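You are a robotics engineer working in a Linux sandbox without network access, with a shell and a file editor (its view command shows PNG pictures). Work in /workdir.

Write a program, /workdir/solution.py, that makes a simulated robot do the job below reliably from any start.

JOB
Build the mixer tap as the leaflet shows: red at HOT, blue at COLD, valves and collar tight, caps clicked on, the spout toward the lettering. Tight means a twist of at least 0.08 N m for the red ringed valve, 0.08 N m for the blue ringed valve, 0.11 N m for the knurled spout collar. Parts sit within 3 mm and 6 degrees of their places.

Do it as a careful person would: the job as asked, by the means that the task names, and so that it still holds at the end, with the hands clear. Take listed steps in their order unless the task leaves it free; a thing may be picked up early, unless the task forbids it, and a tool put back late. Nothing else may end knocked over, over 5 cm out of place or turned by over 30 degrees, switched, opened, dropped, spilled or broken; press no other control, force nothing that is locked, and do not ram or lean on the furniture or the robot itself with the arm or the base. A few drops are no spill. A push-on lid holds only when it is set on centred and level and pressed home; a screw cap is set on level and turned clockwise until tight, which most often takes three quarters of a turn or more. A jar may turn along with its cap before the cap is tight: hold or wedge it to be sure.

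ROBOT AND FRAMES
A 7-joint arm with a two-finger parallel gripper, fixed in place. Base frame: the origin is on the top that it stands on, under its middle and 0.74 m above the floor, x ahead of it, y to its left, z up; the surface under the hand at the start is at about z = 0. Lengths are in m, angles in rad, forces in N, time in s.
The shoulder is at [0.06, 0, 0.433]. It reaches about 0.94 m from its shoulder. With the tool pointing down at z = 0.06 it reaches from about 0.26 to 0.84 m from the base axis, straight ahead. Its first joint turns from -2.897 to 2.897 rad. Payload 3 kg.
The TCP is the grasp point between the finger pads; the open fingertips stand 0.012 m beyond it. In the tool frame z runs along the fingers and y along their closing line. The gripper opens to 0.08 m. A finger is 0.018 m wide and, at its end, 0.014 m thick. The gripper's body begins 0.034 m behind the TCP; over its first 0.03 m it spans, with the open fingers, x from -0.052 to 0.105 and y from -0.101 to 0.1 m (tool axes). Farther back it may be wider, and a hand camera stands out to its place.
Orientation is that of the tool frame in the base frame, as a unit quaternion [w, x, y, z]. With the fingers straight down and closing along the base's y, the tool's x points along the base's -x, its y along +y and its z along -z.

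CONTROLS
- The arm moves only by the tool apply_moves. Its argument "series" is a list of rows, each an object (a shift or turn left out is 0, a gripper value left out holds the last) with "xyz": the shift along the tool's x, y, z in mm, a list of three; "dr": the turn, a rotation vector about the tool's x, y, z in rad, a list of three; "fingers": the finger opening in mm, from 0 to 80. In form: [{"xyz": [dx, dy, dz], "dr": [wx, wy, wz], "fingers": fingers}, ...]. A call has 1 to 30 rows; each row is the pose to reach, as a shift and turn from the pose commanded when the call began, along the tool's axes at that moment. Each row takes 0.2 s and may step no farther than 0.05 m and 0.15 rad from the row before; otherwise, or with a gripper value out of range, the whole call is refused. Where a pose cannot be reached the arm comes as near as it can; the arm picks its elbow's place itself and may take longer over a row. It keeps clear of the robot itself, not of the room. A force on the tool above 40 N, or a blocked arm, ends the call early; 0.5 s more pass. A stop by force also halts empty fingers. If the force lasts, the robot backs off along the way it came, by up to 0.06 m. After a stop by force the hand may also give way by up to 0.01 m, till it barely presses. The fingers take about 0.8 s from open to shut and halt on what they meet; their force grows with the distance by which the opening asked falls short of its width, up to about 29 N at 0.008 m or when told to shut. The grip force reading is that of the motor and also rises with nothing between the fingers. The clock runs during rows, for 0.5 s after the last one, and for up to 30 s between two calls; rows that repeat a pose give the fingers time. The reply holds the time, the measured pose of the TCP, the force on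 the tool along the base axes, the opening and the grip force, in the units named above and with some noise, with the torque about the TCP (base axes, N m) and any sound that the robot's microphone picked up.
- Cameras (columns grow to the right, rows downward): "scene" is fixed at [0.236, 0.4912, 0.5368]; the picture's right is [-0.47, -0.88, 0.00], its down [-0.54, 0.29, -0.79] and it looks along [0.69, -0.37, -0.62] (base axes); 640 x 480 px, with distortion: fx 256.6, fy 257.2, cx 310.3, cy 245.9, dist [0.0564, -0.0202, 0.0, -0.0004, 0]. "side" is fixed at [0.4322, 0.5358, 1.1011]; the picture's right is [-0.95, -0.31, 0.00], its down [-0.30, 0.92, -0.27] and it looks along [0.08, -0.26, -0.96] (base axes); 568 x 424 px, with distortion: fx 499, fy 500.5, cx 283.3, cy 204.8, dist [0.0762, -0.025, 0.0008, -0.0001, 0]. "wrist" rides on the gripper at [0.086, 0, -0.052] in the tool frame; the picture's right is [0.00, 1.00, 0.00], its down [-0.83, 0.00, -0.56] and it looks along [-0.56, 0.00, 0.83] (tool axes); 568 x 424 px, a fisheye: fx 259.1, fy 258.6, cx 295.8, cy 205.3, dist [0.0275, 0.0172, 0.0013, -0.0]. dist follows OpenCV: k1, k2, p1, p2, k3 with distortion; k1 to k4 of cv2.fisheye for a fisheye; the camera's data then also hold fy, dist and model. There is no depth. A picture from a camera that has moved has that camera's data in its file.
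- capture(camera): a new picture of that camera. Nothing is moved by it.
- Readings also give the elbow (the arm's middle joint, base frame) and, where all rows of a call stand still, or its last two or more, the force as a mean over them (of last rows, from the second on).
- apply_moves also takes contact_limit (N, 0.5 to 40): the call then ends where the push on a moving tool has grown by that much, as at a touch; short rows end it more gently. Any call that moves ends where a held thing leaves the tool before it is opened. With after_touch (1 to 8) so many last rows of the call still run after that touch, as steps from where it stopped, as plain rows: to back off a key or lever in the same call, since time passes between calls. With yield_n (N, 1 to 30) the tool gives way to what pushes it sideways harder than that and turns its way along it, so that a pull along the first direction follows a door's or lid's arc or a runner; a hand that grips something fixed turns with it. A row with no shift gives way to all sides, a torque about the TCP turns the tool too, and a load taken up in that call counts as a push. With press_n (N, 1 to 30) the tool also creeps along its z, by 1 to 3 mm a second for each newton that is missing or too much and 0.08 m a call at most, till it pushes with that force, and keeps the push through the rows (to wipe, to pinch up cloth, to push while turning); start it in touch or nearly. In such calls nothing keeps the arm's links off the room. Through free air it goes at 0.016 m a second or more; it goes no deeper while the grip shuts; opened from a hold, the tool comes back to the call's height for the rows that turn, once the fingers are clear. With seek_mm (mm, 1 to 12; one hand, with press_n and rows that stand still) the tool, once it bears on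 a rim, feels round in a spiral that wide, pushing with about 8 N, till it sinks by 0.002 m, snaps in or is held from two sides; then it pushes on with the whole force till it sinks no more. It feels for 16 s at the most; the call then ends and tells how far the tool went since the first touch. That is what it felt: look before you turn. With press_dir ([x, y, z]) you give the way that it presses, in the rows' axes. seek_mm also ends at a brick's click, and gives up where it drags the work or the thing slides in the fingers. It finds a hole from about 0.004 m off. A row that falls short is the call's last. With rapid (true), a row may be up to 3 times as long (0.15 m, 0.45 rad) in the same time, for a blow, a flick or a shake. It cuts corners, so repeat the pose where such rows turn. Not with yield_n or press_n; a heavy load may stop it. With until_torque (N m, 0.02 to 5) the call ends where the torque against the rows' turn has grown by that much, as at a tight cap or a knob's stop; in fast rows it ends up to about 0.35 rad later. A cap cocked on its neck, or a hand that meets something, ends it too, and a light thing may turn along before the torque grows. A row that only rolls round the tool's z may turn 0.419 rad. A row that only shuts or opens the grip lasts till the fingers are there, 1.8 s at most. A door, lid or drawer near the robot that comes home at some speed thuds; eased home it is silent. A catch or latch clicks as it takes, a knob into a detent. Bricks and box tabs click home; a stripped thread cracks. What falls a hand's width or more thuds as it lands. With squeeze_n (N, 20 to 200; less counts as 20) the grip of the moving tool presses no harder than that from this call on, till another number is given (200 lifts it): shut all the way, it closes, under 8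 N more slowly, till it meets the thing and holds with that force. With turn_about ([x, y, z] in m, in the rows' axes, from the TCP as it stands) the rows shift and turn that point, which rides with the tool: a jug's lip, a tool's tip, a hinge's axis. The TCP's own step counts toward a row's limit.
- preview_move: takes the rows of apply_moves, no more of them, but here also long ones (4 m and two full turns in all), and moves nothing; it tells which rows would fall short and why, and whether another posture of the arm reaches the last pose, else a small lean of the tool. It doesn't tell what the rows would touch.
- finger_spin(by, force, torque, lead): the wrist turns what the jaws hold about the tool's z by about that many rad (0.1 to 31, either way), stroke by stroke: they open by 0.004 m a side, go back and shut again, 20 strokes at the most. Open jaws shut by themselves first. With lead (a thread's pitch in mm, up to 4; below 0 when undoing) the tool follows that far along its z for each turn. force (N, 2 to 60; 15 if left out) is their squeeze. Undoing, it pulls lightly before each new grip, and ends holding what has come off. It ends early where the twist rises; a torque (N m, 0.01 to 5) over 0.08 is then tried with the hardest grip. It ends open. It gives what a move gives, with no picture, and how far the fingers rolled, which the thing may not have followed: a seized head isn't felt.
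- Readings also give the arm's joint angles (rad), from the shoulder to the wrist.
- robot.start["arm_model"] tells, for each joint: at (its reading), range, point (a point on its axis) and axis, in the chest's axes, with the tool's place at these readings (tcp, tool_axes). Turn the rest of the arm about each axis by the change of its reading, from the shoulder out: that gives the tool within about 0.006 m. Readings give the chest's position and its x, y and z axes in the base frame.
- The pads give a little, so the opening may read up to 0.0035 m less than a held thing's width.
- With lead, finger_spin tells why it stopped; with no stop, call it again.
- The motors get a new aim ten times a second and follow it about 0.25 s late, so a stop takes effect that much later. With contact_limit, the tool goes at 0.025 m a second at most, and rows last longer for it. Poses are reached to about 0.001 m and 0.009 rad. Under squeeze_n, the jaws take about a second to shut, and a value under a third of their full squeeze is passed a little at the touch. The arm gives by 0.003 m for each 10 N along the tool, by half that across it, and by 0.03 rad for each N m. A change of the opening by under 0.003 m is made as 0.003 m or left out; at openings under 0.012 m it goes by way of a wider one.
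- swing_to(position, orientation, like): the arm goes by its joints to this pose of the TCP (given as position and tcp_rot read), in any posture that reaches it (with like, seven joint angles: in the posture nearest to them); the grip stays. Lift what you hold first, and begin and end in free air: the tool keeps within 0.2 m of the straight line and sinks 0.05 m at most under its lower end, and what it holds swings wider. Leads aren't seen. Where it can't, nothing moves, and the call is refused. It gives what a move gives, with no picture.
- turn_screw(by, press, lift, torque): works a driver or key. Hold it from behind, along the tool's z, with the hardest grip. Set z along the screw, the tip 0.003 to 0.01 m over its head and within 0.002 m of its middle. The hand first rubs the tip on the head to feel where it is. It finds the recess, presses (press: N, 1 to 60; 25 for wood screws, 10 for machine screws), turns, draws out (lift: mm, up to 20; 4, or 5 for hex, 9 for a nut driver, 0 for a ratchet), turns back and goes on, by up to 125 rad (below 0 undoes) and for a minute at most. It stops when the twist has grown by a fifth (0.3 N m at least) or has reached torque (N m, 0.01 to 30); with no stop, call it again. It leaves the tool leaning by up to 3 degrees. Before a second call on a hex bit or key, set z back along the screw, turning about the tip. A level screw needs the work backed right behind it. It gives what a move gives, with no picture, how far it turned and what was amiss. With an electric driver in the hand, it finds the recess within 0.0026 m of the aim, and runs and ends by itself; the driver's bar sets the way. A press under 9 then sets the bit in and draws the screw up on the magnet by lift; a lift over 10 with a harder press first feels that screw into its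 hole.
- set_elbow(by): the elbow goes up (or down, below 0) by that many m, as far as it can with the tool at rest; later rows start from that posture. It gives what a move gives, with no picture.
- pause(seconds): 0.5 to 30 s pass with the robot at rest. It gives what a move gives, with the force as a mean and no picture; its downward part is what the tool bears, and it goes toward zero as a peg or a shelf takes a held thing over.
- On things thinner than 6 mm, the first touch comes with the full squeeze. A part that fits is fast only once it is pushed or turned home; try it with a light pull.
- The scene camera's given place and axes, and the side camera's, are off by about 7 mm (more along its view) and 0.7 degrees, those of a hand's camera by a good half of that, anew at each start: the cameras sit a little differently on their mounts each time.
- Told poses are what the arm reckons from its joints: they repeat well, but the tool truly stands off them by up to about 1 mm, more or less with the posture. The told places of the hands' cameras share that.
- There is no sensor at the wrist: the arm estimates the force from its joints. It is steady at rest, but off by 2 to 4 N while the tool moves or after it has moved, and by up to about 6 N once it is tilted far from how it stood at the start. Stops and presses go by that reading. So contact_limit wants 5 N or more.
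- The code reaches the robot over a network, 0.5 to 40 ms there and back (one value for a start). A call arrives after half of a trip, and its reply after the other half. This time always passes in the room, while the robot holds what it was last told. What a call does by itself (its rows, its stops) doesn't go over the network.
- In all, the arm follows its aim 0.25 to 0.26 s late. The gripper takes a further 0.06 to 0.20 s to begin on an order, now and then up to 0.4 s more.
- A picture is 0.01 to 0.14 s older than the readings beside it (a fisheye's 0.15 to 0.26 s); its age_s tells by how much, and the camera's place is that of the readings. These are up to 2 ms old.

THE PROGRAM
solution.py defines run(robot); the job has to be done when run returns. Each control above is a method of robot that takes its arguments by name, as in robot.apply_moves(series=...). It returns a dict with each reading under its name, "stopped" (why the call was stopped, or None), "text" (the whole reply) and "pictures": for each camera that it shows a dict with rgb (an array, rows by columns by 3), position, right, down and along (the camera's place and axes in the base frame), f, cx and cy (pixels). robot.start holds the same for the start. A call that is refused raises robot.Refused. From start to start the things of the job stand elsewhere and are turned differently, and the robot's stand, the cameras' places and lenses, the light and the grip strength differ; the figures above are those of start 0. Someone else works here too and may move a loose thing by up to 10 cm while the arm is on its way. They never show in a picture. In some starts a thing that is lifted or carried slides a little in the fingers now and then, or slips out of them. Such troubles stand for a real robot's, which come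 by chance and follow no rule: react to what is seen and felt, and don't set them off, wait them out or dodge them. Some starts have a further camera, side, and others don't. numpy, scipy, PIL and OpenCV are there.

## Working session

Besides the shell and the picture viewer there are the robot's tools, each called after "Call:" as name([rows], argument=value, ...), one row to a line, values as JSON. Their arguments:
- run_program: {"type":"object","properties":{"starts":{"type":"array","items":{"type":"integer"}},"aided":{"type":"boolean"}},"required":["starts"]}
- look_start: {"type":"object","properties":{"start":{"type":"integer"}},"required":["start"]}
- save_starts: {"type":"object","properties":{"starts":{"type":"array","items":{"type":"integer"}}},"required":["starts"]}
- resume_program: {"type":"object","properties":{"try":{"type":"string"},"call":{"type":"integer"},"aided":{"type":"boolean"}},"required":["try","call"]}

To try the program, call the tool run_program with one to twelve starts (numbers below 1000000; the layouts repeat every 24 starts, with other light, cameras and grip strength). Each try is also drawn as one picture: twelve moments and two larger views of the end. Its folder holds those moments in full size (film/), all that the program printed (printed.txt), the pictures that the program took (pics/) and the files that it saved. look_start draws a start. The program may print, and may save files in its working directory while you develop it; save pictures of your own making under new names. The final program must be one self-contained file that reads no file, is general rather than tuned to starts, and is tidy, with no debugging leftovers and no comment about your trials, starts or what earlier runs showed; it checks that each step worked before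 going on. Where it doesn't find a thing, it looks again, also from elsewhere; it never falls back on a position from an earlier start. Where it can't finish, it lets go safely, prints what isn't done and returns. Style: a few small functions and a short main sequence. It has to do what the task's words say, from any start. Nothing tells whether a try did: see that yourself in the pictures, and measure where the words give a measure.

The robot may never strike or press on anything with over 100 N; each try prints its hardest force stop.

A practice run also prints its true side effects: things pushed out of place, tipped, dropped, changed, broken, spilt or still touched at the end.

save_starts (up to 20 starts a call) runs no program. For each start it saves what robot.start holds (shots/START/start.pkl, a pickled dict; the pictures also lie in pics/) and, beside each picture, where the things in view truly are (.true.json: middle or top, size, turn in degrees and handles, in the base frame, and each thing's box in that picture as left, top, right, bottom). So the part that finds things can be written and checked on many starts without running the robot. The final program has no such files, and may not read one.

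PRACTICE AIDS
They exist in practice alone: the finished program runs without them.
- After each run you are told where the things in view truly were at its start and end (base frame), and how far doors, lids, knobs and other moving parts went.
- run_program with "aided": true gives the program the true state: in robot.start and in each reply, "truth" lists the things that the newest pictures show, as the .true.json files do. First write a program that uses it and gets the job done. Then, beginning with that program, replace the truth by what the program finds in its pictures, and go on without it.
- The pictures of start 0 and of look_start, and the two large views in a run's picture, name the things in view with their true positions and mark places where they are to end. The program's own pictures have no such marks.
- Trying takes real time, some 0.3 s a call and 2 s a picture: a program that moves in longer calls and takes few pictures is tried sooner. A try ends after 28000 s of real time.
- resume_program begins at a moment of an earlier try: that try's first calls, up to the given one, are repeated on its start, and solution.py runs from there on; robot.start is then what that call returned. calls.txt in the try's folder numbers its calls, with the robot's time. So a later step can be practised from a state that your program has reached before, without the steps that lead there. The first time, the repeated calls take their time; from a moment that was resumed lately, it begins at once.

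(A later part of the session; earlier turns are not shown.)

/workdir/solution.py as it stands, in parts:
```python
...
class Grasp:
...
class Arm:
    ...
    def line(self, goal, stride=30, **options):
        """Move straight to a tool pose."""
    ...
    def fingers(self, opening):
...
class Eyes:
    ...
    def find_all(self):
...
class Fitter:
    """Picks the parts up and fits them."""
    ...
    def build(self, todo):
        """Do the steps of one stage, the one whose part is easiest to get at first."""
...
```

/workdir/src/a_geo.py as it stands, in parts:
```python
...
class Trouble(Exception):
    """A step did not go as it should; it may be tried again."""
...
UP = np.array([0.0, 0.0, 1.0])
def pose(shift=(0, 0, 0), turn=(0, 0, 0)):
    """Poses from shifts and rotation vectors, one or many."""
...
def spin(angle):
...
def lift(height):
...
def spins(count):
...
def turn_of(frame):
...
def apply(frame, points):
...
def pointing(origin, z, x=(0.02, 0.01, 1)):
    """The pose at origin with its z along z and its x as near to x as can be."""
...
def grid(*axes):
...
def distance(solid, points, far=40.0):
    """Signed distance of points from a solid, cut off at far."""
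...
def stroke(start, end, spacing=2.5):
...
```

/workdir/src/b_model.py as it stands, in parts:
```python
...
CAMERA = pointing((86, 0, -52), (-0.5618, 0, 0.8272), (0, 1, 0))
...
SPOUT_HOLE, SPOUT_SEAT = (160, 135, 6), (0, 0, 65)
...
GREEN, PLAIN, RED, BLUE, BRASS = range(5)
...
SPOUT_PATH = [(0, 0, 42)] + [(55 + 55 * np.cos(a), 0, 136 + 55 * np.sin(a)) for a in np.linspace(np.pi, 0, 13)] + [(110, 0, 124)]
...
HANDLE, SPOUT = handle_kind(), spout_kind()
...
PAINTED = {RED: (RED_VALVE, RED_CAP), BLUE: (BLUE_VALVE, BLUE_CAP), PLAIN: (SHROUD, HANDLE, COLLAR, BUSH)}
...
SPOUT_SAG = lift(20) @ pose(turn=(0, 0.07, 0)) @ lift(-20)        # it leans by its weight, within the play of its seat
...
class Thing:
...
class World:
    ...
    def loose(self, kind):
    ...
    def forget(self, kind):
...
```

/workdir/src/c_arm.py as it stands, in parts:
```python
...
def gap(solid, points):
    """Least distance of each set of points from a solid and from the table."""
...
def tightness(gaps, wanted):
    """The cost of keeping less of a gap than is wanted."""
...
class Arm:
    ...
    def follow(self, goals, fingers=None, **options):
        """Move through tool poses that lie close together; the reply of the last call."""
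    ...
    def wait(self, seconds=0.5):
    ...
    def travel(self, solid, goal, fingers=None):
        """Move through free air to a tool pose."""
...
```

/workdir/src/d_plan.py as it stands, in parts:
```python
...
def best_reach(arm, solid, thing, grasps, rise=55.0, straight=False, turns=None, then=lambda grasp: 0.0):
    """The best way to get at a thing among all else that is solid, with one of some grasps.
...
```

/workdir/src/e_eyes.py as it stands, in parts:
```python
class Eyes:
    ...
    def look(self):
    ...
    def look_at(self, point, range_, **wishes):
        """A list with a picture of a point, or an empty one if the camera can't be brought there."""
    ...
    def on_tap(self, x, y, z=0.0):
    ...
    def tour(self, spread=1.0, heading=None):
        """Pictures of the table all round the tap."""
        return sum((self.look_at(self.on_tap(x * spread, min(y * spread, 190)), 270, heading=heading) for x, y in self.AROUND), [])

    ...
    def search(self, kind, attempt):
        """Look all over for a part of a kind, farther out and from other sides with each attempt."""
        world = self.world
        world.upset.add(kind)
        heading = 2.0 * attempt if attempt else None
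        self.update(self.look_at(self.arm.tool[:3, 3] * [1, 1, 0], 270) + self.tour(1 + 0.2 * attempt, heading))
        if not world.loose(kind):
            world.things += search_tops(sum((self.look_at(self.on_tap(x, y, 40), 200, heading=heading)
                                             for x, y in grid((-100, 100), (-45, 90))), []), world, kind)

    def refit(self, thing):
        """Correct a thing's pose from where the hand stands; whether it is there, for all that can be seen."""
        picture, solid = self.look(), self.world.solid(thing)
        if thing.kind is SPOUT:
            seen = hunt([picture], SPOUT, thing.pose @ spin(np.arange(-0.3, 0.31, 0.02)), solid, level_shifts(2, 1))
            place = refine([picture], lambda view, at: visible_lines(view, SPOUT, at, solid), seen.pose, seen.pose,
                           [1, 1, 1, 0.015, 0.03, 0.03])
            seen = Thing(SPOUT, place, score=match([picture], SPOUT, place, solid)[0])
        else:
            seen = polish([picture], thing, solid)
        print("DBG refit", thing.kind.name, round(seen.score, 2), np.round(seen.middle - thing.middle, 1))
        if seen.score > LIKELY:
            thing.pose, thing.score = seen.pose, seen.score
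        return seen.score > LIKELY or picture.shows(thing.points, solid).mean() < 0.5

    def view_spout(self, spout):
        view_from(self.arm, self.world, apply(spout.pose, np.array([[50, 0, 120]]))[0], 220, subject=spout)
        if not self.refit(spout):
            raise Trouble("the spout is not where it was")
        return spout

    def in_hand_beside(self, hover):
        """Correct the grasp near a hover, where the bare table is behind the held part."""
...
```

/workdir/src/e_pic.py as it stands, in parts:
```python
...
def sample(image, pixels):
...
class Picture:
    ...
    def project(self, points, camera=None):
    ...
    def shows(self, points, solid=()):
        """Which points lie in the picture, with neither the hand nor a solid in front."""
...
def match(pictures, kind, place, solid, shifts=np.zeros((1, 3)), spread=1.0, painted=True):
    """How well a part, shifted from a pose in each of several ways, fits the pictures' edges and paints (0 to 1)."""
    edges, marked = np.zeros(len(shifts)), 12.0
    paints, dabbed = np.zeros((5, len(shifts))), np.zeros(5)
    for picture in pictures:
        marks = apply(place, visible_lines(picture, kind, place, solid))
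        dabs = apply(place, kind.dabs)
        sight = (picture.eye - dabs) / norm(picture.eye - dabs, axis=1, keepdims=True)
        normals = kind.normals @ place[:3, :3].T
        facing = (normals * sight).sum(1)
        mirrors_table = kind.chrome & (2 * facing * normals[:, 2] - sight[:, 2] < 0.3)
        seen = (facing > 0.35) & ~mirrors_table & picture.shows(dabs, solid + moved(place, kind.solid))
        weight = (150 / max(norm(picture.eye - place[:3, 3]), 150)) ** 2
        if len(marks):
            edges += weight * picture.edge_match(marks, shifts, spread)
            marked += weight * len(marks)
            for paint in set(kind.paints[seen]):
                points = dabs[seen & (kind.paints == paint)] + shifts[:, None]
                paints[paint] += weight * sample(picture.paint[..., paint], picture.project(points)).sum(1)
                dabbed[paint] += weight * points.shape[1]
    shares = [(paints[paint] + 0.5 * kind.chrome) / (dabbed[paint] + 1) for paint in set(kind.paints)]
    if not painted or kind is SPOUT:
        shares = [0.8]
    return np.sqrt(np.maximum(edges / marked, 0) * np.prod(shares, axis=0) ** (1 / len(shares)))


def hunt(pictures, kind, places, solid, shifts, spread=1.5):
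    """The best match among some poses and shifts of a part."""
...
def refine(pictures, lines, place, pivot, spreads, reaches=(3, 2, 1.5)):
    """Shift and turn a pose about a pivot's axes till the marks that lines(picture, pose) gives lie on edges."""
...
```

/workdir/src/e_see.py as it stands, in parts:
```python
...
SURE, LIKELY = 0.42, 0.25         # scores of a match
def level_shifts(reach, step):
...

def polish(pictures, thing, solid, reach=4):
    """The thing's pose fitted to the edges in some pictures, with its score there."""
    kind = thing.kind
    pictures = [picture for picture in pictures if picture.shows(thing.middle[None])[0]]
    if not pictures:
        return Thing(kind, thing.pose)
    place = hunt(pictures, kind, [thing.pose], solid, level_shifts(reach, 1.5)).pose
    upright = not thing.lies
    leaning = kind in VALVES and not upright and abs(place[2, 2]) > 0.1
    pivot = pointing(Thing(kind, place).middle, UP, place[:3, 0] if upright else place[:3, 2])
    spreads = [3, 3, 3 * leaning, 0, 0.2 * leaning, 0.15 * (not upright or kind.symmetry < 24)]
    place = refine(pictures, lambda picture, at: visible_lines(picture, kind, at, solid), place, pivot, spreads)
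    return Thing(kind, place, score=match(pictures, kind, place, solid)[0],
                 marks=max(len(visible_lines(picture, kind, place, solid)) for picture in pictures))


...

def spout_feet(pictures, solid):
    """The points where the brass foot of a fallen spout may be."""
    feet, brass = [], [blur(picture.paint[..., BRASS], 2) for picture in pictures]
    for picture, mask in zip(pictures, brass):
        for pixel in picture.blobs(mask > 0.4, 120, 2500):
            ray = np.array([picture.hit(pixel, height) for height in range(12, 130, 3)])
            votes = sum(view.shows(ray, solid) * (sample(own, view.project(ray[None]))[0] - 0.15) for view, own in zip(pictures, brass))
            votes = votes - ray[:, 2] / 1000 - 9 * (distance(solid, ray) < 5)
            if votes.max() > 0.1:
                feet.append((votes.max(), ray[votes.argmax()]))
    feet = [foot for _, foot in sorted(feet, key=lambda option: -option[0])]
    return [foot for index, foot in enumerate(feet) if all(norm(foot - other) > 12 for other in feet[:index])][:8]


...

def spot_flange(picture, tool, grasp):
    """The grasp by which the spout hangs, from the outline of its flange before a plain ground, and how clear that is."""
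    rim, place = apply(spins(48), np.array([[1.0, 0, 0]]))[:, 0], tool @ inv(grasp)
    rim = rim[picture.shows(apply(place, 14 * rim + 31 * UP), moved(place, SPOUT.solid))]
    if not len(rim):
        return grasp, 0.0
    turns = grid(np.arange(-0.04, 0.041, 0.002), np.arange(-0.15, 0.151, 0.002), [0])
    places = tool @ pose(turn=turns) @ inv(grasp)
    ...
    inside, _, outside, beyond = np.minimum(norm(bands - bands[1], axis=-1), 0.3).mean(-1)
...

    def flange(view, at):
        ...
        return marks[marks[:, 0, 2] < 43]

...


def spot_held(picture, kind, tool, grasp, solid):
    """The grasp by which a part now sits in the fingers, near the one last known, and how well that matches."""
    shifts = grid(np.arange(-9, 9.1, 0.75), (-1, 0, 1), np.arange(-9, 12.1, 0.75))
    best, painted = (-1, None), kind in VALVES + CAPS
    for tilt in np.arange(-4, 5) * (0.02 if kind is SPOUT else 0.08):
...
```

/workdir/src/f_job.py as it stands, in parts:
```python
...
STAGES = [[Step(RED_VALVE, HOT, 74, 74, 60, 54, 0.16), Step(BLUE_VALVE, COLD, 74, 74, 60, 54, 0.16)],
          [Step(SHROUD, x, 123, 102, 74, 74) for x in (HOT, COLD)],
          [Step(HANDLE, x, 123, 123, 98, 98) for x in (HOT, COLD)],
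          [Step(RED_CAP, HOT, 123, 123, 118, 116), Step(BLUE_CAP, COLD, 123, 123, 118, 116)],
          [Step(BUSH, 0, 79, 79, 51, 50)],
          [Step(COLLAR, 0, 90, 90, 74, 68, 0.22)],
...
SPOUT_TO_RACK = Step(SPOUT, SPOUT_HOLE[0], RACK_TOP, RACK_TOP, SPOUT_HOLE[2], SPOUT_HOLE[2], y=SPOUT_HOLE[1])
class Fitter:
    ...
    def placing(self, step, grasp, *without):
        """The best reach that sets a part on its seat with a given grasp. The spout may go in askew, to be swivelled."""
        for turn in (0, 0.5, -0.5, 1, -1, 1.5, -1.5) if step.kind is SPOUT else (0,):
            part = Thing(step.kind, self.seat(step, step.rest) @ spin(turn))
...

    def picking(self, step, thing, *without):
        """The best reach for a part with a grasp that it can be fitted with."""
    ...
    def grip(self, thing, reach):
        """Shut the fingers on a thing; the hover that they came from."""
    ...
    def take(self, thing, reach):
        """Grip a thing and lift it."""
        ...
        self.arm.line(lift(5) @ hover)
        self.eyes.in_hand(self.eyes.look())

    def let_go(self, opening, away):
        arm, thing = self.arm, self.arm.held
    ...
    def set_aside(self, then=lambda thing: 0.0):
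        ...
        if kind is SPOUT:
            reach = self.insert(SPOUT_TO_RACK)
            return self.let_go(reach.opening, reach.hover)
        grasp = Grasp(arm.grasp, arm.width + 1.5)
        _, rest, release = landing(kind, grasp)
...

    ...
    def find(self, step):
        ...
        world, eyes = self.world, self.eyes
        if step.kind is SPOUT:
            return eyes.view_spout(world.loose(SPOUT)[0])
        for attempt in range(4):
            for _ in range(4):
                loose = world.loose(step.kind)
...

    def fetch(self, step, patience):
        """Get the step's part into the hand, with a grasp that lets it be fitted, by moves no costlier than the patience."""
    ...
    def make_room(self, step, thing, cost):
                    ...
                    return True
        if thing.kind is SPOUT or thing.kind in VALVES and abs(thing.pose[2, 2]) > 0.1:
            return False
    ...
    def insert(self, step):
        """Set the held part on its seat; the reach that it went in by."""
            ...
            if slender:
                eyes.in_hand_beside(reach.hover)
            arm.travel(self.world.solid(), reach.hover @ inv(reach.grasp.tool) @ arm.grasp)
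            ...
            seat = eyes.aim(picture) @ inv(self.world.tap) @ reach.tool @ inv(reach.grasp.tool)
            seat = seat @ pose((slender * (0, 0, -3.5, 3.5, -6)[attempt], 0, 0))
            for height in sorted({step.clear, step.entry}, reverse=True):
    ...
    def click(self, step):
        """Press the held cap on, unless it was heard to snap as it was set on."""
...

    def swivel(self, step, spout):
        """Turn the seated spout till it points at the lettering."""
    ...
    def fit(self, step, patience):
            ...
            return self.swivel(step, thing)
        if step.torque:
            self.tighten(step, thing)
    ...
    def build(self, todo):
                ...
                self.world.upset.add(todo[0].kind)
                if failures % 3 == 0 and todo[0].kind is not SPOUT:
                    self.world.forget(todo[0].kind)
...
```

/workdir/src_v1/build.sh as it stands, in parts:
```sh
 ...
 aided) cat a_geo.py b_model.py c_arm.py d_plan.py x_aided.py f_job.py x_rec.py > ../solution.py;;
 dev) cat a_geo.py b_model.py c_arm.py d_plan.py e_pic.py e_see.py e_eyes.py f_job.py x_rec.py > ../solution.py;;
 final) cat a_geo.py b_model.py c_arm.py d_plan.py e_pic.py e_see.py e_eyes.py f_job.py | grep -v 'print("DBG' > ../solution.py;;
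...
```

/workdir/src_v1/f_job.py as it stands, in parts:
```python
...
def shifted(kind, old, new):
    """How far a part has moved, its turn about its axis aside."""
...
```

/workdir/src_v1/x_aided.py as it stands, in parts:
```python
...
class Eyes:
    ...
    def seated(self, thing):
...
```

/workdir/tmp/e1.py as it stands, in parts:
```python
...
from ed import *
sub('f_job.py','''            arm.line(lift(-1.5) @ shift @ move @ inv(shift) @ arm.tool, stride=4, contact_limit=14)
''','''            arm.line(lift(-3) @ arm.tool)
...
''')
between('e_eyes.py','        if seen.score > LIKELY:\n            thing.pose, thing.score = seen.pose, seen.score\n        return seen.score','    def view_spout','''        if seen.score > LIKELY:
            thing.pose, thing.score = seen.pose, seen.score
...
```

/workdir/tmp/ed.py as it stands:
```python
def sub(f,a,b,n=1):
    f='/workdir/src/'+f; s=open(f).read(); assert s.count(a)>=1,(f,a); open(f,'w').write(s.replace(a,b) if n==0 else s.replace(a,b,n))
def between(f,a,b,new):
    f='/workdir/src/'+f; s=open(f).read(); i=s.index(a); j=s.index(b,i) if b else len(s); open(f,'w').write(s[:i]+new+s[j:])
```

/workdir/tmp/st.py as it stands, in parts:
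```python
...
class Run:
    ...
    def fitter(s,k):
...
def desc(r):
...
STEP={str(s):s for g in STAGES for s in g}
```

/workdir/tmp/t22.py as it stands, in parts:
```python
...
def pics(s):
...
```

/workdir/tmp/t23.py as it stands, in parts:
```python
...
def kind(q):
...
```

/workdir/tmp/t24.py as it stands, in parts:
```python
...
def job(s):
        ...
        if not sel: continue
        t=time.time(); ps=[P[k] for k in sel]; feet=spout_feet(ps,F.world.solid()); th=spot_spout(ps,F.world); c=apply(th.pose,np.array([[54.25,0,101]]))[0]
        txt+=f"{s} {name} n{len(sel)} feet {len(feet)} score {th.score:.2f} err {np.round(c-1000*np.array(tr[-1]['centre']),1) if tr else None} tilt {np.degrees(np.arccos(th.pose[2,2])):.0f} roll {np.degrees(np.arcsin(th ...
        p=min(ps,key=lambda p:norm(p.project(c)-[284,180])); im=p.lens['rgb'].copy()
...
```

View /workdir/tmp/a.png

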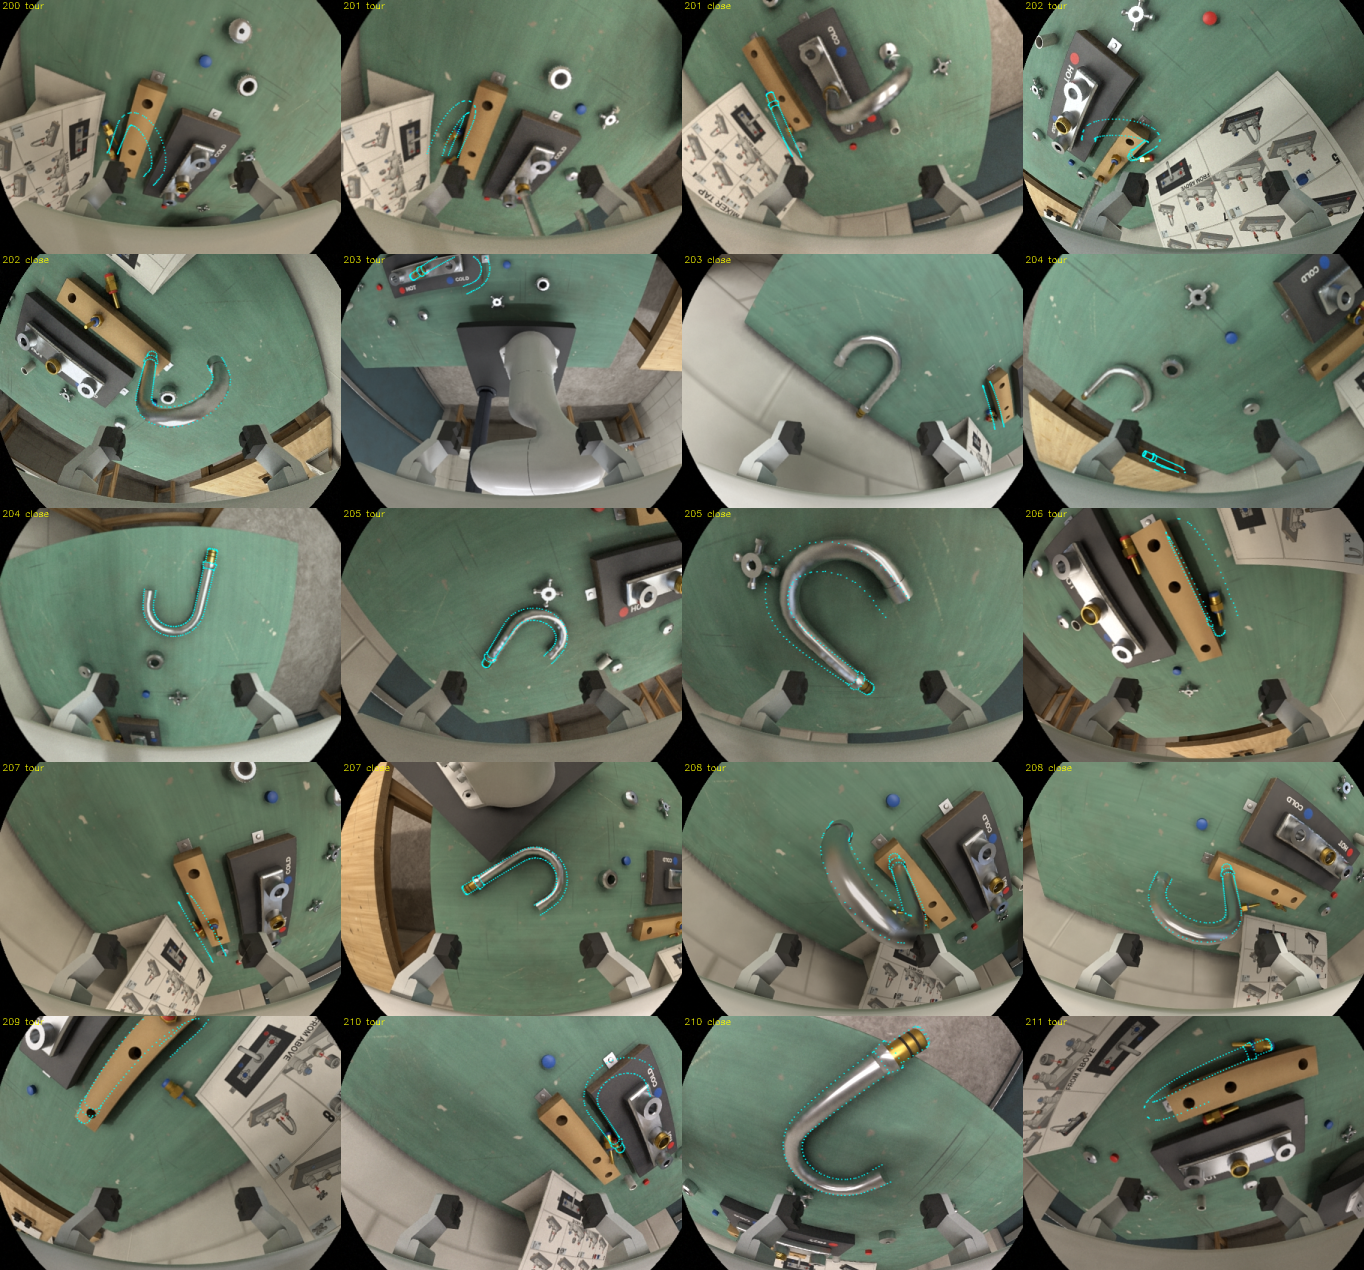

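```bash
cd /workdir; cp src_bak_043/e_pic.py src/e_pic.py; python3 - <<'E'
import sys; sys.path.insert(0,'tmp')
from ed import *
between('e_see.py','def spout_feet','def spot_flange','''def fallen_spouts(pictures, world):
    """The likeliest poses of the spout lying flat, where it is not green along its middle but green beside it."""
    xs, ys = np.arange(-800, 800, 4), np.arange(-700, 600, 4)
    spots = apply(world.tap, grid(xs, ys, [15]))
    weights = [picture.shows(spots, world.solid()) * (200 / norm(spots - picture.eye, axis=1)) ** 4 for picture in pictures]
    greens = [sample(picture.paint[..., GREEN], picture.project(spots.reshape(len(xs), -1, 3))).ravel() for picture in pictures]
    table = (np.multiply(weights, greens).sum(0) + 1e-4) / (np.sum(weights, axis=0) + 3e-4)
    table = table.reshape(len(xs), -1).astype(np.float32)
    marks = np.vstack([stroke(a, b, 20) for a, b in zip(SPOUT_PATH, SPOUT_PATH[1:])])
    across = np.cross(marks[:, 1] - marks[:, 0], (0, 1, 0))
    across *= 24 / norm(across, axis=1, keepdims=True)
    options = []
    for turn, side in itertools.product(spins(60), (-1, 1)):
        rest = turn @ pose(14 * UP, (0, np.radians(91), 0)) @ spin(side * np.pi / 2)
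        left, middle, right = (np.mean([np.roll(table, -cell, (0, 1)) for cell in np.round(points[:, :2] / 4).astype(int)], axis=0)
                               for points in (apply(rest, marks[:, 0] + offset * across) for offset in (-1, 0, 1)))
        scores = left * right * (1 - middle) ** 2
        options.append((scores.max(), pose(spots[scores.argmax()] * [1, 1, 0] - world.tap[:3, 3]) @ world.tap @ rest))
    return [place for score, place in sorted(options, key=lambda option: -option[0])[:3] if score > 0.1]


def spot_spout(pictures, world):
    """A list with the spout, if some pictures show it standing in the rack or the tap or lying on the table."""
    solid = world.solid()
    options = [hunt(pictures, SPOUT, world.tap @ pose(hole) @ spins(48) @ SPOUT_SAG, solid, level_shifts(3, 3), 3)
               for hole in (SPOUT_HOLE, SPOUT_SEAT)] + [Thing(SPOUT, place) for place in fallen_spouts(pictures, world)]
    options = [polish(pictures, spout, solid) for spout in options]
    print("DBG spouts", [round(spout.score, 2) for spout in options])
    return sorted((spout for spout in options if spout.score > 0.35), key=lambda spout: -spout.score)[:1]


''')
between('e_see.py','    place = hunt(pictures, kind, [thing.pose], solid, level_shifts(reach, 1.5)).pose','    place = refine(','''    if kind is SPOUT and thing.upright:
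        pivot = place = hunt(pictures, kind, thing.pose @ spin(np.arange(-0.3, 0.31, 0.02)), solid, level_shifts(2, 1)).pose
        spreads = [1, 1, 1, 0.015, 0.03, 0.03]
    else:
        place = hunt(pictures, kind, [thing.pose], solid, level_shifts(4, 1.5)).pose
        leaning = kind in VALVES and thing.lies and abs(place[2, 2]) > 0.1
        pivot = pointing(Thing(kind, place).middle, UP, place[:3, 2 * thing.lies])
        spreads = [3, 3, 3 * leaning, 0, 0.2 * leaning, 0.15 * (thing.lies or kind.symmetry < 24)]
''')
sub('e_see.py','def polish(pictures, thing, solid, reach=4):','def polish(pictures, thing, solid):')
sub('e_see.py',"options.append((scores.max(), pose(spots[scores.argmax()] * [1, 1, 0] - world.tap[:3, 3]) @ world.tap @ rest))","options.append((scores.max(), pose(spots[scores.argmax()] - 15 * UP - world.tap[:3, 3]) @ world.tap @ rest))")
sub('e_see.py',"place[:3, 2 * thing.lies])","place[:3, 2 if thing.lies else 0])")
s=open('tmp/t24.py').read()
s=s.replace("feet=spout_feet(ps,F.world.solid()); th=spot_spout(ps,F.world);","print(s,name,end=' '); th=(spot_spout(ps,F.world)+[Thing(SPOUT,F.world.tap)])[0];").replace(" feet {len(feet)}","").replace("tilt {np.degrees(np.arccos(th.pose[2,2])):.0f} roll {np.degrees(np.arcsin(th.pose[2,0])):.0f} ","")
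open('tmp/t24.py','w').write(s)
E
grep -n "polish(" src/*.py | grep -v "solid)" ; OMP_NUM_THREADS=1 python3 tmp/t24.py | sed 's/np.float64//g; s/DBG spouts//'
```

```text
200 tour  [(0.32), 0.0, (0.45), (0.24), (0.35)]
201 tour  [(0.38), 0.0, (0.35), (0.29), (0.25)]
201 close  [(0.14), (0.26), (0.0), (0.24), (0.18)]
206 tour  [(0.34), (0.24), (0.24), (0.41), (0.12)]
207 tour  [(0.3), (0.15), (0.47), (0.49), (0.47)]
207 close  [0.0, 0.0, (0.6), (0.63), (0.56)]
210 tour  [(0.34), 0.0, (0.56), (0.63), (0.58)]
210 close  [0.0, 0.0, (0.63), (0.51), (0.48)]
211 tour  [(0.41), (0.33), (0.41), (0.25), (0.38)]
202 tour  [0.0, 0.0, (0.27), (0.32), (0.39)]
202 close  [(0.58), (0.0), (0.37), (0.16), (0.2)]
203 tour  [(0.32), (0.25), (0.58), 0.0, 0.0]
203 close  [0.0, 0.0, (0.63), (0.6), (0.63)]
204 tour  [(0.37), 0.0, (0.44), (0.51), (0.49)]
204 close  [0.0, 0.0, (0.58), (0.6), (0.58)]
205 tour  [(0.31), (0.0), (0.53), (0.6), (0.54)]
205 close  [0.0, 0.0, (0.49), (0.63), (0.55)]
208 tour  [(0.49), (0.15), (0.35), (0.44), (0.32)]
208 close  [(0.61), 0.0, (0.0), (0.1), (0.2)]
209 tour  [(0.34), 0.0, (0.34), (0.43), (0.4)]
200 tour n6 score 0.45 err [-618.5   88.4    1.2] 9s
201 tour n5 score 0.38 err [   8.1 -287.9  -33.9] 8s
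201 close n3 score 0.00 err [ 26.5 -76.8 -36. ] 6s
202 tour n4 score 0.39 err [-282.3    1.1  -94.8] 4s
202 close n3 score 0.58 err [ 0.6 -0.7 -2.2] 6s
203 tour n6 score 0.58 err [2.5 3.  0.2] 8s
203 close n3 score 0.63 err [5.7 0.2 0.2] 2s
204 tour n5 score 0.51 err [4.4 3.9 0.2] 5s
204 close n3 score 0.60 err [ 0.6 -1.5  0.2] 3s
205 tour n6 score 0.60 err [ 4.6 -3.1  0.2] 9s
205 close n3 score 0.63 err [ 3.6 -1.   0.2] 2s
206 tour n6 score 0.41 err [-306.1 -496.7    1.2] 7s
207 tour n6 score 0.49 err [-11.4   6.4   0.2] 8s
207 close n3 score 0.63 err [6.2 0.6 0.2] 2s
208 tour n6 score 0.49 err [ 0.6 -0.2 -6.7] 10s
208 close n3 score 0.61 err [-1.1  1.4 -4.8] 5s
209 tour n6 score 0.43 err [ -99.8 1585.3  740.2] 6s
210 tour n6 score 0.63 err [3.5 3.8 0.2] 7s
210 close n3 score 0.63 err [-0.1 -0.8  0.2] 3s
211 tour n6 score 0.41 err [1471.2  203.   740.2] 9s
```

View /workdir/tmp/a.png

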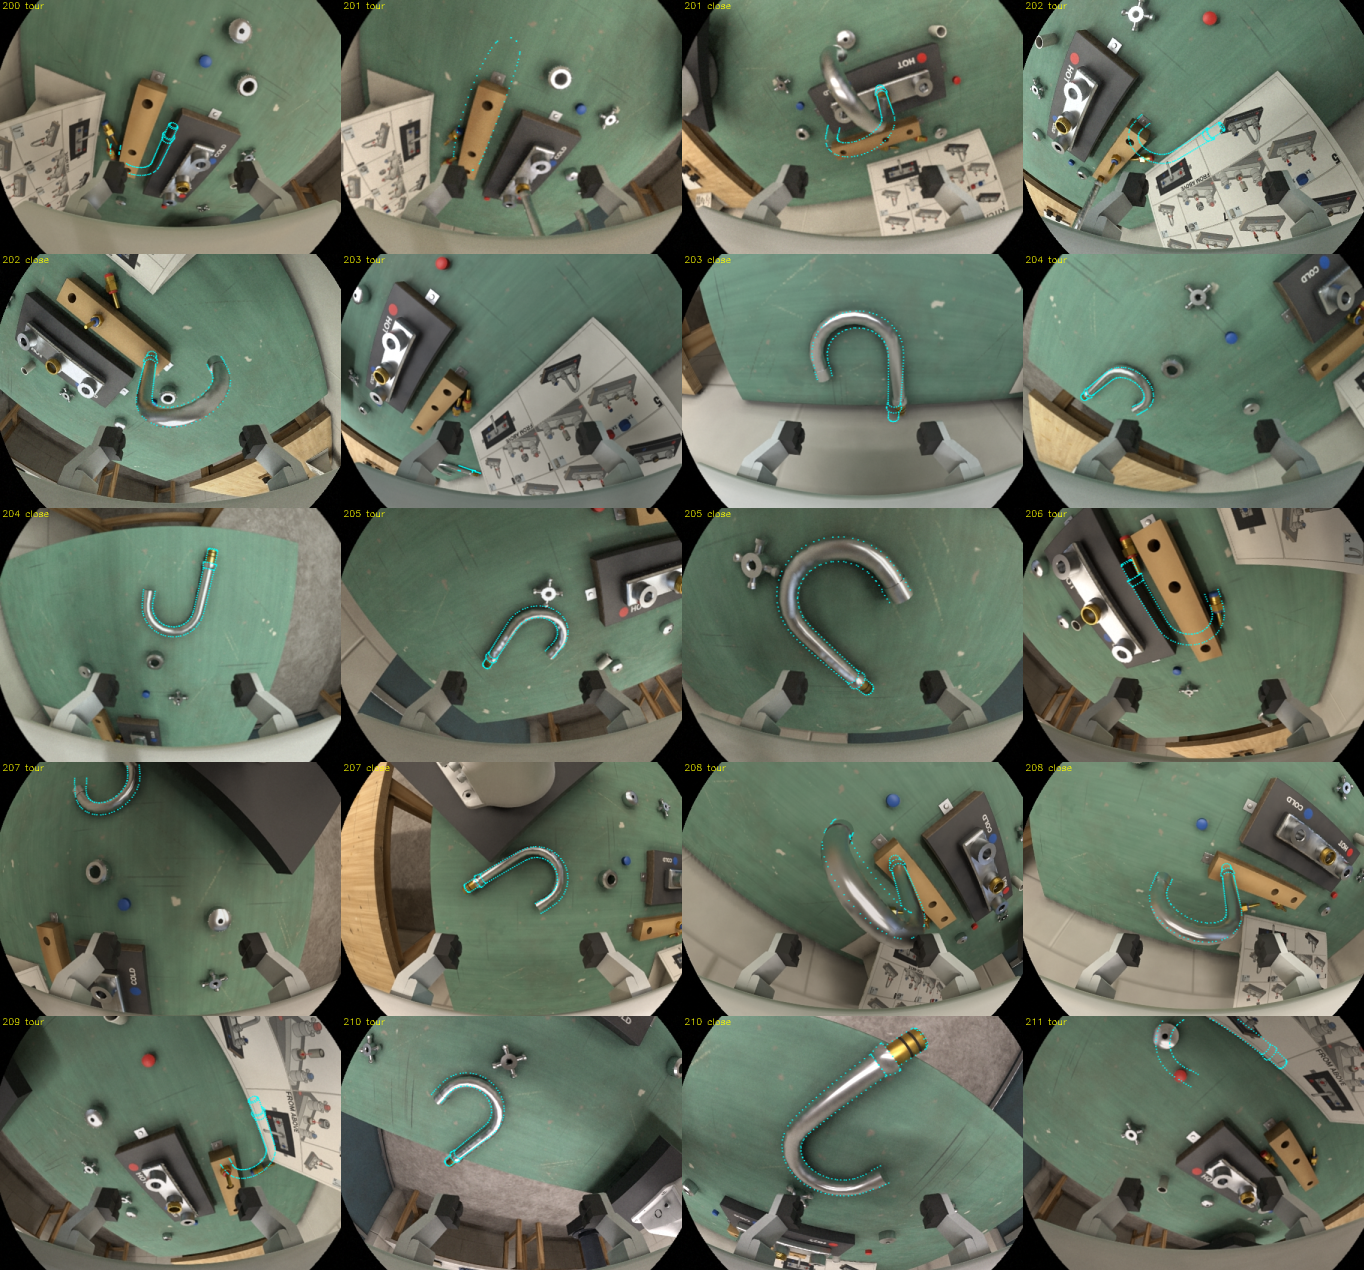

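```bash
cd /workdir; python3 - <<'E'
import sys; sys.path.insert(0,'tmp')
from ed import *
sub('e_pic.py','if not painted or kind is SPOUT:','if not painted or kind is SPOUT and not dabbed.any():')
sub('e_see.py','''        options.append((scores.max(), pose(spots[scores.argmax()] - 15 * UP - world.tap[:3, 3]) @ world.tap @ rest))
    return [place for score, place in sorted(options, key=lambda option: -option[0])[:3] if score > 0.1]
''','''        place = pose(spots[scores.argmax()] - 15 * UP - world.tap[:3, 3]) @ world.tap @ rest
        if scores.max() > 0.1 and distance(world.solid(), apply(place, marks[:, 0])).min() > 0:
            options.append(Thing(SPOUT, place, score=scores.max()))
    return sorted(options, key=lambda spout: -spout.score)[:3]
''')
sub('e_see.py','[Thing(SPOUT, place) for place in fallen_spouts(pictures, world)]','fallen_spouts(pictures, world)')
sub('e_see.py','"""The likeliest poses of the spout lying flat, where','"""The likeliest readings of the spout lying flat, where')
sub('e_see.py','spout.score > 0.35','spout.score > SURE')
sub('e_see.py','painted = (-1, None), kind in VALVES + CAPS','painted = (-1, None), kind not in PAINTED[PLAIN]')
between('e_eyes.py','        picture, solid = self.look(), self.world.solid(thing)\n','        print("DBG refit"','''        picture, solid = self.look(), self.world.solid(thing)
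        seen = polish([picture], thing, solid)
''')
between('e_eyes.py','    def view_spout','    def aim','''    def find_spout(self):
        """The spout, just seen from close by: where it was, or else where it has fallen."""
        world = self.world
        for attempt in range(6):
            if not world.loose(SPOUT):
                pictures = self.look_at(self.on_tap(80, 70, 170), 260, heading=2.0 * attempt if attempt else None)
                world.things += spot_spout(pictures, world) or spot_spout(self.tour(1 + 0.15 * attempt, 2.0 * attempt), world)
            for spout in world.loose(SPOUT):
                pictures, middle = [], apply(spout.pose, np.array([[50, 0, 120]]))[0]
                for _ in range(3):
                    pictures += self.look_at(middle, 220, subject=spout, avoid=[view.eye for view in pictures])
                    seen = polish(pictures, spout, world.solid(spout))
                    print("DBG spout", round(seen.score, 2), np.round(seen.middle), np.round(seen.middle - spout.middle, 1))
                    if seen.score > SURE and (seen.upright or len(pictures) > 1):
                        spout.pose = seen.pose
                        return spout
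            world.forget(SPOUT)
        raise Trouble("the spout is nowhere to be seen")

    def spout_in_hand(self, hover):
        """Correct the spout's grasp somewhere near a hover where the bare table is behind its flange."""
        arm, solid = self.arm, self.world.solid()
        shifts = level_shifts(200, 40)
        tools = pose(shifts) @ hover
        eyes, flanges = (tools @ CAMERA)[:, :3, 3], (tools @ inv(arm.grasp) @ lift(30))[:, :3, 3]
        sights = flanges + np.linspace(0, 1, 8)[:, None, None] * (flanges - eyes) * flanges[:, 2:] / (eyes - flanges)[:, 2:]
        costs = arm.costs(solid, tools, arm.width) + tightness(gap(solid, apply(tools @ inv(arm.grasp), SPOUT.points)), 20)
        costs += norm(shifts, axis=1) / 100 + (45 - distance(solid, sights, 45).min(0)) / 3
        for _ in range(3):
            index = costs.argmin()
            arm.travel(solid, tools[index])
            if self.in_hand(self.look()):
                break
            costs += 10 * (norm(shifts - shifts[index], axis=1) < 60)

    def in_hand(self, picture):
        """Correct the grasp for how the held part sits in the fingers; whether the picture told that."""
        arm, kind = self.arm, self.arm.held.kind
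        if kind is SPOUT and abs(arm.grasp[1, 1]) > 0.7:
            grasp, score = spot_flange(picture, arm.tool, arm.grasp)
        else:
            grasp, score = spot_held(picture, kind, arm.tool, arm.grasp, self.world.solid())
        print("DBG hand", round(score, 2), np.round((inv(grasp) - inv(arm.grasp))[:3, 3], 1), np.round(np.degrees(turn_of(inv(grasp) @ arm.grasp)), 1))
        clear = score > (LIKELY if shifted(kind, inv(grasp), inv(arm.grasp)) < 3 else SURE)
        if clear:
            arm.grasp = grasp
        return clear

''')
sub('f_job.py','''        self.eyes.in_hand(self.eyes.look())

    def let_go''','''        if thing.kind is not SPOUT:
            self.eyes.in_hand(self.eyes.look())

    def let_go''')
sub('f_job.py','''            reach = self.insert(SPOUT_TO_RACK)
            return self.let_go(reach.opening, reach.hover)
''','''            return self.stand_spout(SPOUT_TO_RACK)
''')
sub('f_job.py','''        if step.kind is SPOUT:
            return eyes.view_spout(world.loose(SPOUT)[0])
''','')
sub('f_job.py','if thing.kind is SPOUT or thing.kind in VALVES and','if thing.kind in VALVES and')
sub('f_job.py','eyes.in_hand_beside(reach.hover)','eyes.spout_in_hand(reach.hover)')
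sub('f_job.py','seat = seat @ pose((slender * (0, 0, -3.5, 3.5, -6)[attempt], 0, 0))','''if slender and attempt > 1:
                seat = seat @ pose((3.5 * np.cos(2.1 * attempt), 3.5 * np.sin(2.1 * attempt), 0))''')
sub('f_job.py','for turn in (0, 0.5, -0.5, 1, -1, 1.5, -1.5) if step.kind is SPOUT else (0,):','for turn in sorted(np.arange(-3, 3.1, 0.5), key=abs) if step.kind is SPOUT else (0,):')
between('f_job.py','    def swivel','        if step.torque:','''    def stand_spout(self, step):
        """Set the held spout in its hole and draw the hand back."""
        reach = self.insert(step)
        self.let_go(reach.opening, self.arm.tool @ lift(-55)).pose = reach.tool @ inv(reach.grasp.tool) @ SPOUT_SAG

    def swivel(self, spout, seat, angle):
        """Turn the seated spout by an angle."""
        arm, solid = self.arm, self.world.solid(spout)
        arc = seat @ spin(np.linspace(0, angle, 12)) @ inv(seat)
        reach = best_reach(arm, solid, spout, SPOUT.holds, straight=True,
                           then=lambda grasp: arm.costs(solid, arc @ spout.pose @ grasp.tool, 36).max())
        if not reach.grasp:
            raise Trouble("there is no room to swivel the spout")
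        self.grip(spout, reach)
        arm.follow(arc @ arm.tool)
        self.let_go(reach.opening, lift(40) @ arm.tool)

    def fit_spout(self, step):
        """Set the spout in the tap, and swivel it till it is seen to point at the lettering."""
        seat = self.seat(step, step.home)
        for _ in range(10):
            spout = self.eyes.find_spout()
            place = inv(seat) @ spout.pose
            angle = -np.arctan2(*place[1::-1, 0])
            print("DBG swivel", round(np.degrees(angle), 1), np.round(place[:3, 3], 1), np.round(np.degrees(turn_of(place)), 1))
            if not spout.upright or norm(place[:3, 3]) > 12:
                reach = self.picking(step, spout)
                if not reach.grasp:
                    raise Trouble("the spout lies where it cannot be gripped")
                self.take(spout, reach)
                self.stand_spout(step)
            elif abs(angle) > 0.04:
                self.swivel(spout, seat, np.clip(angle, -0.8, 0.8))
            else:
                return
        raise Trouble("the spout does not point at the lettering")

    def put_on(self, step):
        """Set the held part on its seat and let go of it."""
        reach = self.insert(step)
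        if step.kind in CAPS:
            self.click(step)
        thing = self.let_go(reach.opening, lift(20 * (step.kind in VALVES)) @ reach.hover)
        thing.pose, thing.fitted = reach.tool @ inv(reach.grasp.tool), True
        return thing

    def fit(self, step, patience):
        """Do a step, or what is left of it."""
        print("DBG ==", step, self.arm.wait()["clock"])
        if step.kind is SPOUT:
            return self.fit_spout(step)
        if step not in self.seated:
            self.fetch(step, patience)
            self.seated[step] = self.put_on(step)
        thing = self.seated[step]
''')
sub('f_job.py','if failures % 3 == 0 and todo[0].kind is not SPOUT:','if failures % 3 == 0:')
E
grep -n "SPOUT" src/f_job.py src/e_eyes.py | cut -c1-170; OMP_NUM_THREADS=1 python3 tmp/t24.py | sed 's/np.float64//g; s/DBG spouts//' | grep score
```

```text
src/f_job.py:28:          [Step(SPOUT, 0, 95, 95, 65, 65, turn=-np.pi / 2)]]
src/f_job.py:29:SPOUT_TO_RACK = Step(SPOUT, SPOUT_HOLE[0], RACK_TOP, RACK_TOP, SPOUT_HOLE[2], SPOUT_HOLE[2], y=SPOUT_HOLE[1])
src/f_job.py:45:        for turn in sorted(np.arange(-3, 3.1, 0.5), key=abs) if step.kind is SPOUT else (0,):
src/f_job.py:54:        return best_reach(self.arm, self.world.solid(thing, *without), thing, thing.kind.grasps, straight=thing.kind is SPOUT,
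src/f_job.py:74:        if not self.eyes.refit(thing) or shifted(thing.kind, planned.pose, thing.pose) > (14 if thing.kind is SPOUT else 4):
src/f_job.py:95:            centre = apply(inv(arm.grasp), np.array([[*reach.grasp.tool[:2, 3] * (thing.kind is SPOUT), arm.grasp[2, 3]]]))[0]
src/f_job.py:106:        if thing.kind is not SPOUT:
src/f_job.py:120:        if kind is SPOUT:
src/f_job.py:121:            return self.stand_spout(SPOUT_TO_RACK)
src/f_job.py:201:        others = [other for other in world.things if other is not thing and not other.fitted and other.kind is not SPOUT]
src/f_job.py:224:        arm, eyes, slender = self.arm, self.eyes, step.kind is SPOUT
src/f_job.py:288:        self.let_go(reach.opening, self.arm.tool @ lift(-55)).pose = reach.tool @ inv(reach.grasp.tool) @ SPOUT_SAG
src/f_job.py:294:        reach = best_reach(arm, solid, spout, SPOUT.holds, straight=True,
src/f_job.py:334:        if step.kind is SPOUT:
src/e_eyes.py:41:        world.things = [Thing(SPOUT, world.tap @ pose(SPOUT_HOLE))]
src/e_eyes.py:47:        world.things = [Thing(SPOUT, world.tap @ pose(SPOUT_HOLE))]
src/e_eyes.py:66:        for thing in [thing for thing in world.things if not thing.fitted and thing.kind is not SPOUT]:
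src/e_eyes.py:106:            if not world.loose(SPOUT):
src/e_eyes.py:109:            for spout in world.loose(SPOUT):
src/e_eyes.py:118:            world.forget(SPOUT)
src/e_eyes.py:128:        costs = arm.costs(solid, tools, arm.width) + tightness(gap(solid, apply(tools @ inv(arm.grasp), SPOUT.points)), 20)
src/e_eyes.py:140:        if kind is SPOUT and abs(arm.grasp[1, 1]) > 0.7:
200 tour n6 score 0.00 err [-583.2  -36.6   90. ] 9s
201 tour n5 score 0.00 err [ 26.5 -76.8 -36. ] 8s
201 close n3 score 0.00 err [ 26.5 -76.8 -36. ] 7s
202 tour n4 score 0.00 err [-131.1 -186.9   -6. ] 4s
202 close n3 score 0.58 err [ 0.6 -0.7 -2.2] 6s
203 tour n6 score 0.58 err [2.5 3.  0.2] 9s
203 close n3 score 0.63 err [5.7 0.2 0.2] 3s
204 tour n5 score 0.00 err [-504.3  129.    89. ] 5s
204 close n3 score 0.43 err [ 0.5 -1.9  0.2] 4s
205 tour n6 score 0.00 err [-220.  -320.5   89. ] 10s
205 close n3 score 0.43 err [ 8.  -1.5  0.2] 3s
206 tour n6 score 0.00 err [-221.3 -590.5   90. ] 7s
207 tour n6 score 0.49 err [-11.4   6.4   0.2] 9s
207 close n3 score 0.61 err [7.3 2.3 0.2] 2s
208 tour n6 score 0.49 err [ 0.6 -0.2 -6.7] 11s
208 close n3 score 0.61 err [-1.1  1.4 -4.8] 6s
209 tour n6 score 0.00 err [   7.8 1392.6  829. ] 6s
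210 tour n6 score 0.00 err [ 330.3 -122.7   89. ] 8s
210 close n3 score 0.54 err [-3.3  1.6  0.2] 3s
211 tour n6 score 0.00 err [1327.4 -107.1  829. ] 9s
```

```bash
cd /workdir; python3 - <<'E'
import sys; sys.path.insert(0,'tmp')
from ed import *
sub('e_pic.py','if not painted or kind is SPOUT and not dabbed.any():','if not painted or kind is SPOUT:')
sub('e_see.py','painted = (-1, None), kind not in PAINTED[PLAIN]','painted = (-1, None), kind in VALVES + CAPS')
sub('f_job.py','if failures % 3 == 0:','if failures % 3 == 0 and todo[0].kind is not SPOUT:')
sub('e_eyes.py','''                pictures = self.look_at(self.on_tap(80, 70, 170), 260, heading=2.0 * attempt if attempt else None)
                world.things += spot_spout(pictures, world) or spot_spout(self.tour(1 + 0.15 * attempt, 2.0 * attempt), world)
''','''                pictures = sum((self.look_at(self.on_tap(x, y, 170), 250, heading=attempt or None) for x, y in ((190, 40), (-20, 60))), [])
                world.things += spot_spout(pictures, world) or spot_spout(self.tour(1 + 0.15 * attempt, attempt or None), world)
''')
sub('e_eyes.py','for attempt in range(6):\n            if not world.loose(SPOUT)','for attempt in range(4):\n            if not world.loose(SPOUT)')
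sub('e_eyes.py','heading=attempt or None) for x, y','heading=heading) for x, y')
sub('e_eyes.py','self.tour(1 + 0.15 * attempt, attempt or None)','self.tour(1 + 0.2 * attempt, heading)')
sub('e_eyes.py','''            if not world.loose(SPOUT):
                pictures''','''            if not world.loose(SPOUT):
                heading = 2.0 * attempt if attempt else None
                pictures''')
E
cat > tmp/t25.py <<'E'
from t22 import *
for s in (203,204,205,207,210):
    R,P=pics(s); L=[l for l in R.log if l['cam']=='wrist']; F=R.fitter(R.log.index(L[-1])); w=F.world
    w.things=[Thing(k,w.tap@pose((st.x,0,st.home)),True) for g in STAGES[:-1] for st in g for k in [st.kind]]
    th=spot_spout(P[-3:],w)[0]; w.things.append(th); t=time.time(); r=F.picking(STEP['spout'],th)
    print(s,round(norm(th.middle[:2])),desc(r),round(time.time()-t,1))
    if r.grasp:
        p=F.placing(STEP['spout'],r.grasp,th); print('   place',desc(p),np.round(np.degrees(turn_of(inv(F.seat(STEP['spout'],65))@p.tool@inv(p.grasp.tool)))),np.round(r.grasp.tool[:3,3],1))
E
python3 tmp/t25.py | grep -v DBG
```

```text
Traceback (most recent call last):
  File "/workdir/tmp/t25.py", line 3, in <module>
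    R,P=pics(s); L=[l for l in R.log if l['cam']=='wrist']; F=R.fitter(R.log.index(L[-1])); w=F.world
                                                              ~~~~~~~~^^^^^^^^^^^^^^^^^^^^
  File "/workdir/tmp/st.py", line 24, in fitter
    w.tap,w.leaflet=st['tap'],st['leaflet']; w.things=[Thing(KIND[n],p,f,sc) for n,p,f,sc in st['things']]
                                                             ~~~~^^^
KeyError: 'x'
```

```bash
cd /workdir; sed -i 's/F=R.fitter(R.log.index(L\[-1\]))/F=R.fitter(len(L)-4)/' tmp/t25.py; python3 tmp/t25.py | grep -v DBG
```

```text
203 694 8.0(w22 o38 t35) 0.2
   place 5.9(w22 o38 t56) [-0.  0.  0.] [  0.    5.5 133. ]
204 876 9.1(w22 o38 t35) 0.3
   place 8.3(w22 o38 t56) [ -0.   0. -29.] [  0.   -5.5 125. ]
205 759 5.5(w22 o38 t35) 0.3
   place 5.0(w22 o38 t56) [ 0. -0. -0.] [  0.   -5.5 133. ]
207 234 inf 0.0
210 542 8.8(w22 o38 t35) 0.3
   place 7.4(w22 o38 t56) [ 0. -0. 29.] [  0.    5.5 125. ]
```

```bash
cd /workdir; cat > tmp/c5_tail.py <<'E'

def run(robot):
    F=Fitter(robot); a,w,E=F.arm,F.world,F.eyes
    E.find_all(); step=STAGES[-1][0]
    rng=np.random.default_rng(int(abs(a.zero).sum()*1e5))
    F.build(list(STAGES[4])); F.build(list(STAGES[5]))
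    sp=E.find_spout(); F.take(sp,F.picking(step,sp))
    spots=apply(w.tap,grid(np.arange(-400,401,40),np.arange(-300,100,40),[0]))
    room=distance(w.solid(),spots+10*UP,200); order=np.argsort(abs(norm(spots,axis=1)-560)/3-room)
    opts=[]
    for s in spots[order[:3]]:
        for yaw in range(6):
            r=best_reach(a,w.solid(),Thing(SPOUT,pose(s+3*UP,yaw*UP)),[Grasp(a.grasp,22)],110,True)
            opts.append((r.cost+3*rng.random(),r))
    r=min(opts,key=lambda o:o[0])[1]
    a.travel(w.solid(),r.hover); a.line(r.tool); a.line(r.tool@pose((0,30,0),(0.15,0,0))); a.held=None; a.fingers(80); a.line(lift(60)@a.tool); a.wait(3)
    F.build([step]); print('built')
E
cat src/{a_geo,b_model,c_arm,d_plan,e_pic,e_see,e_eyes,f_job}.py tmp/c5_tail.py src/x_rec.py > solution.py; python3 -m py_compile solution.py
```

```text
(no output)
```

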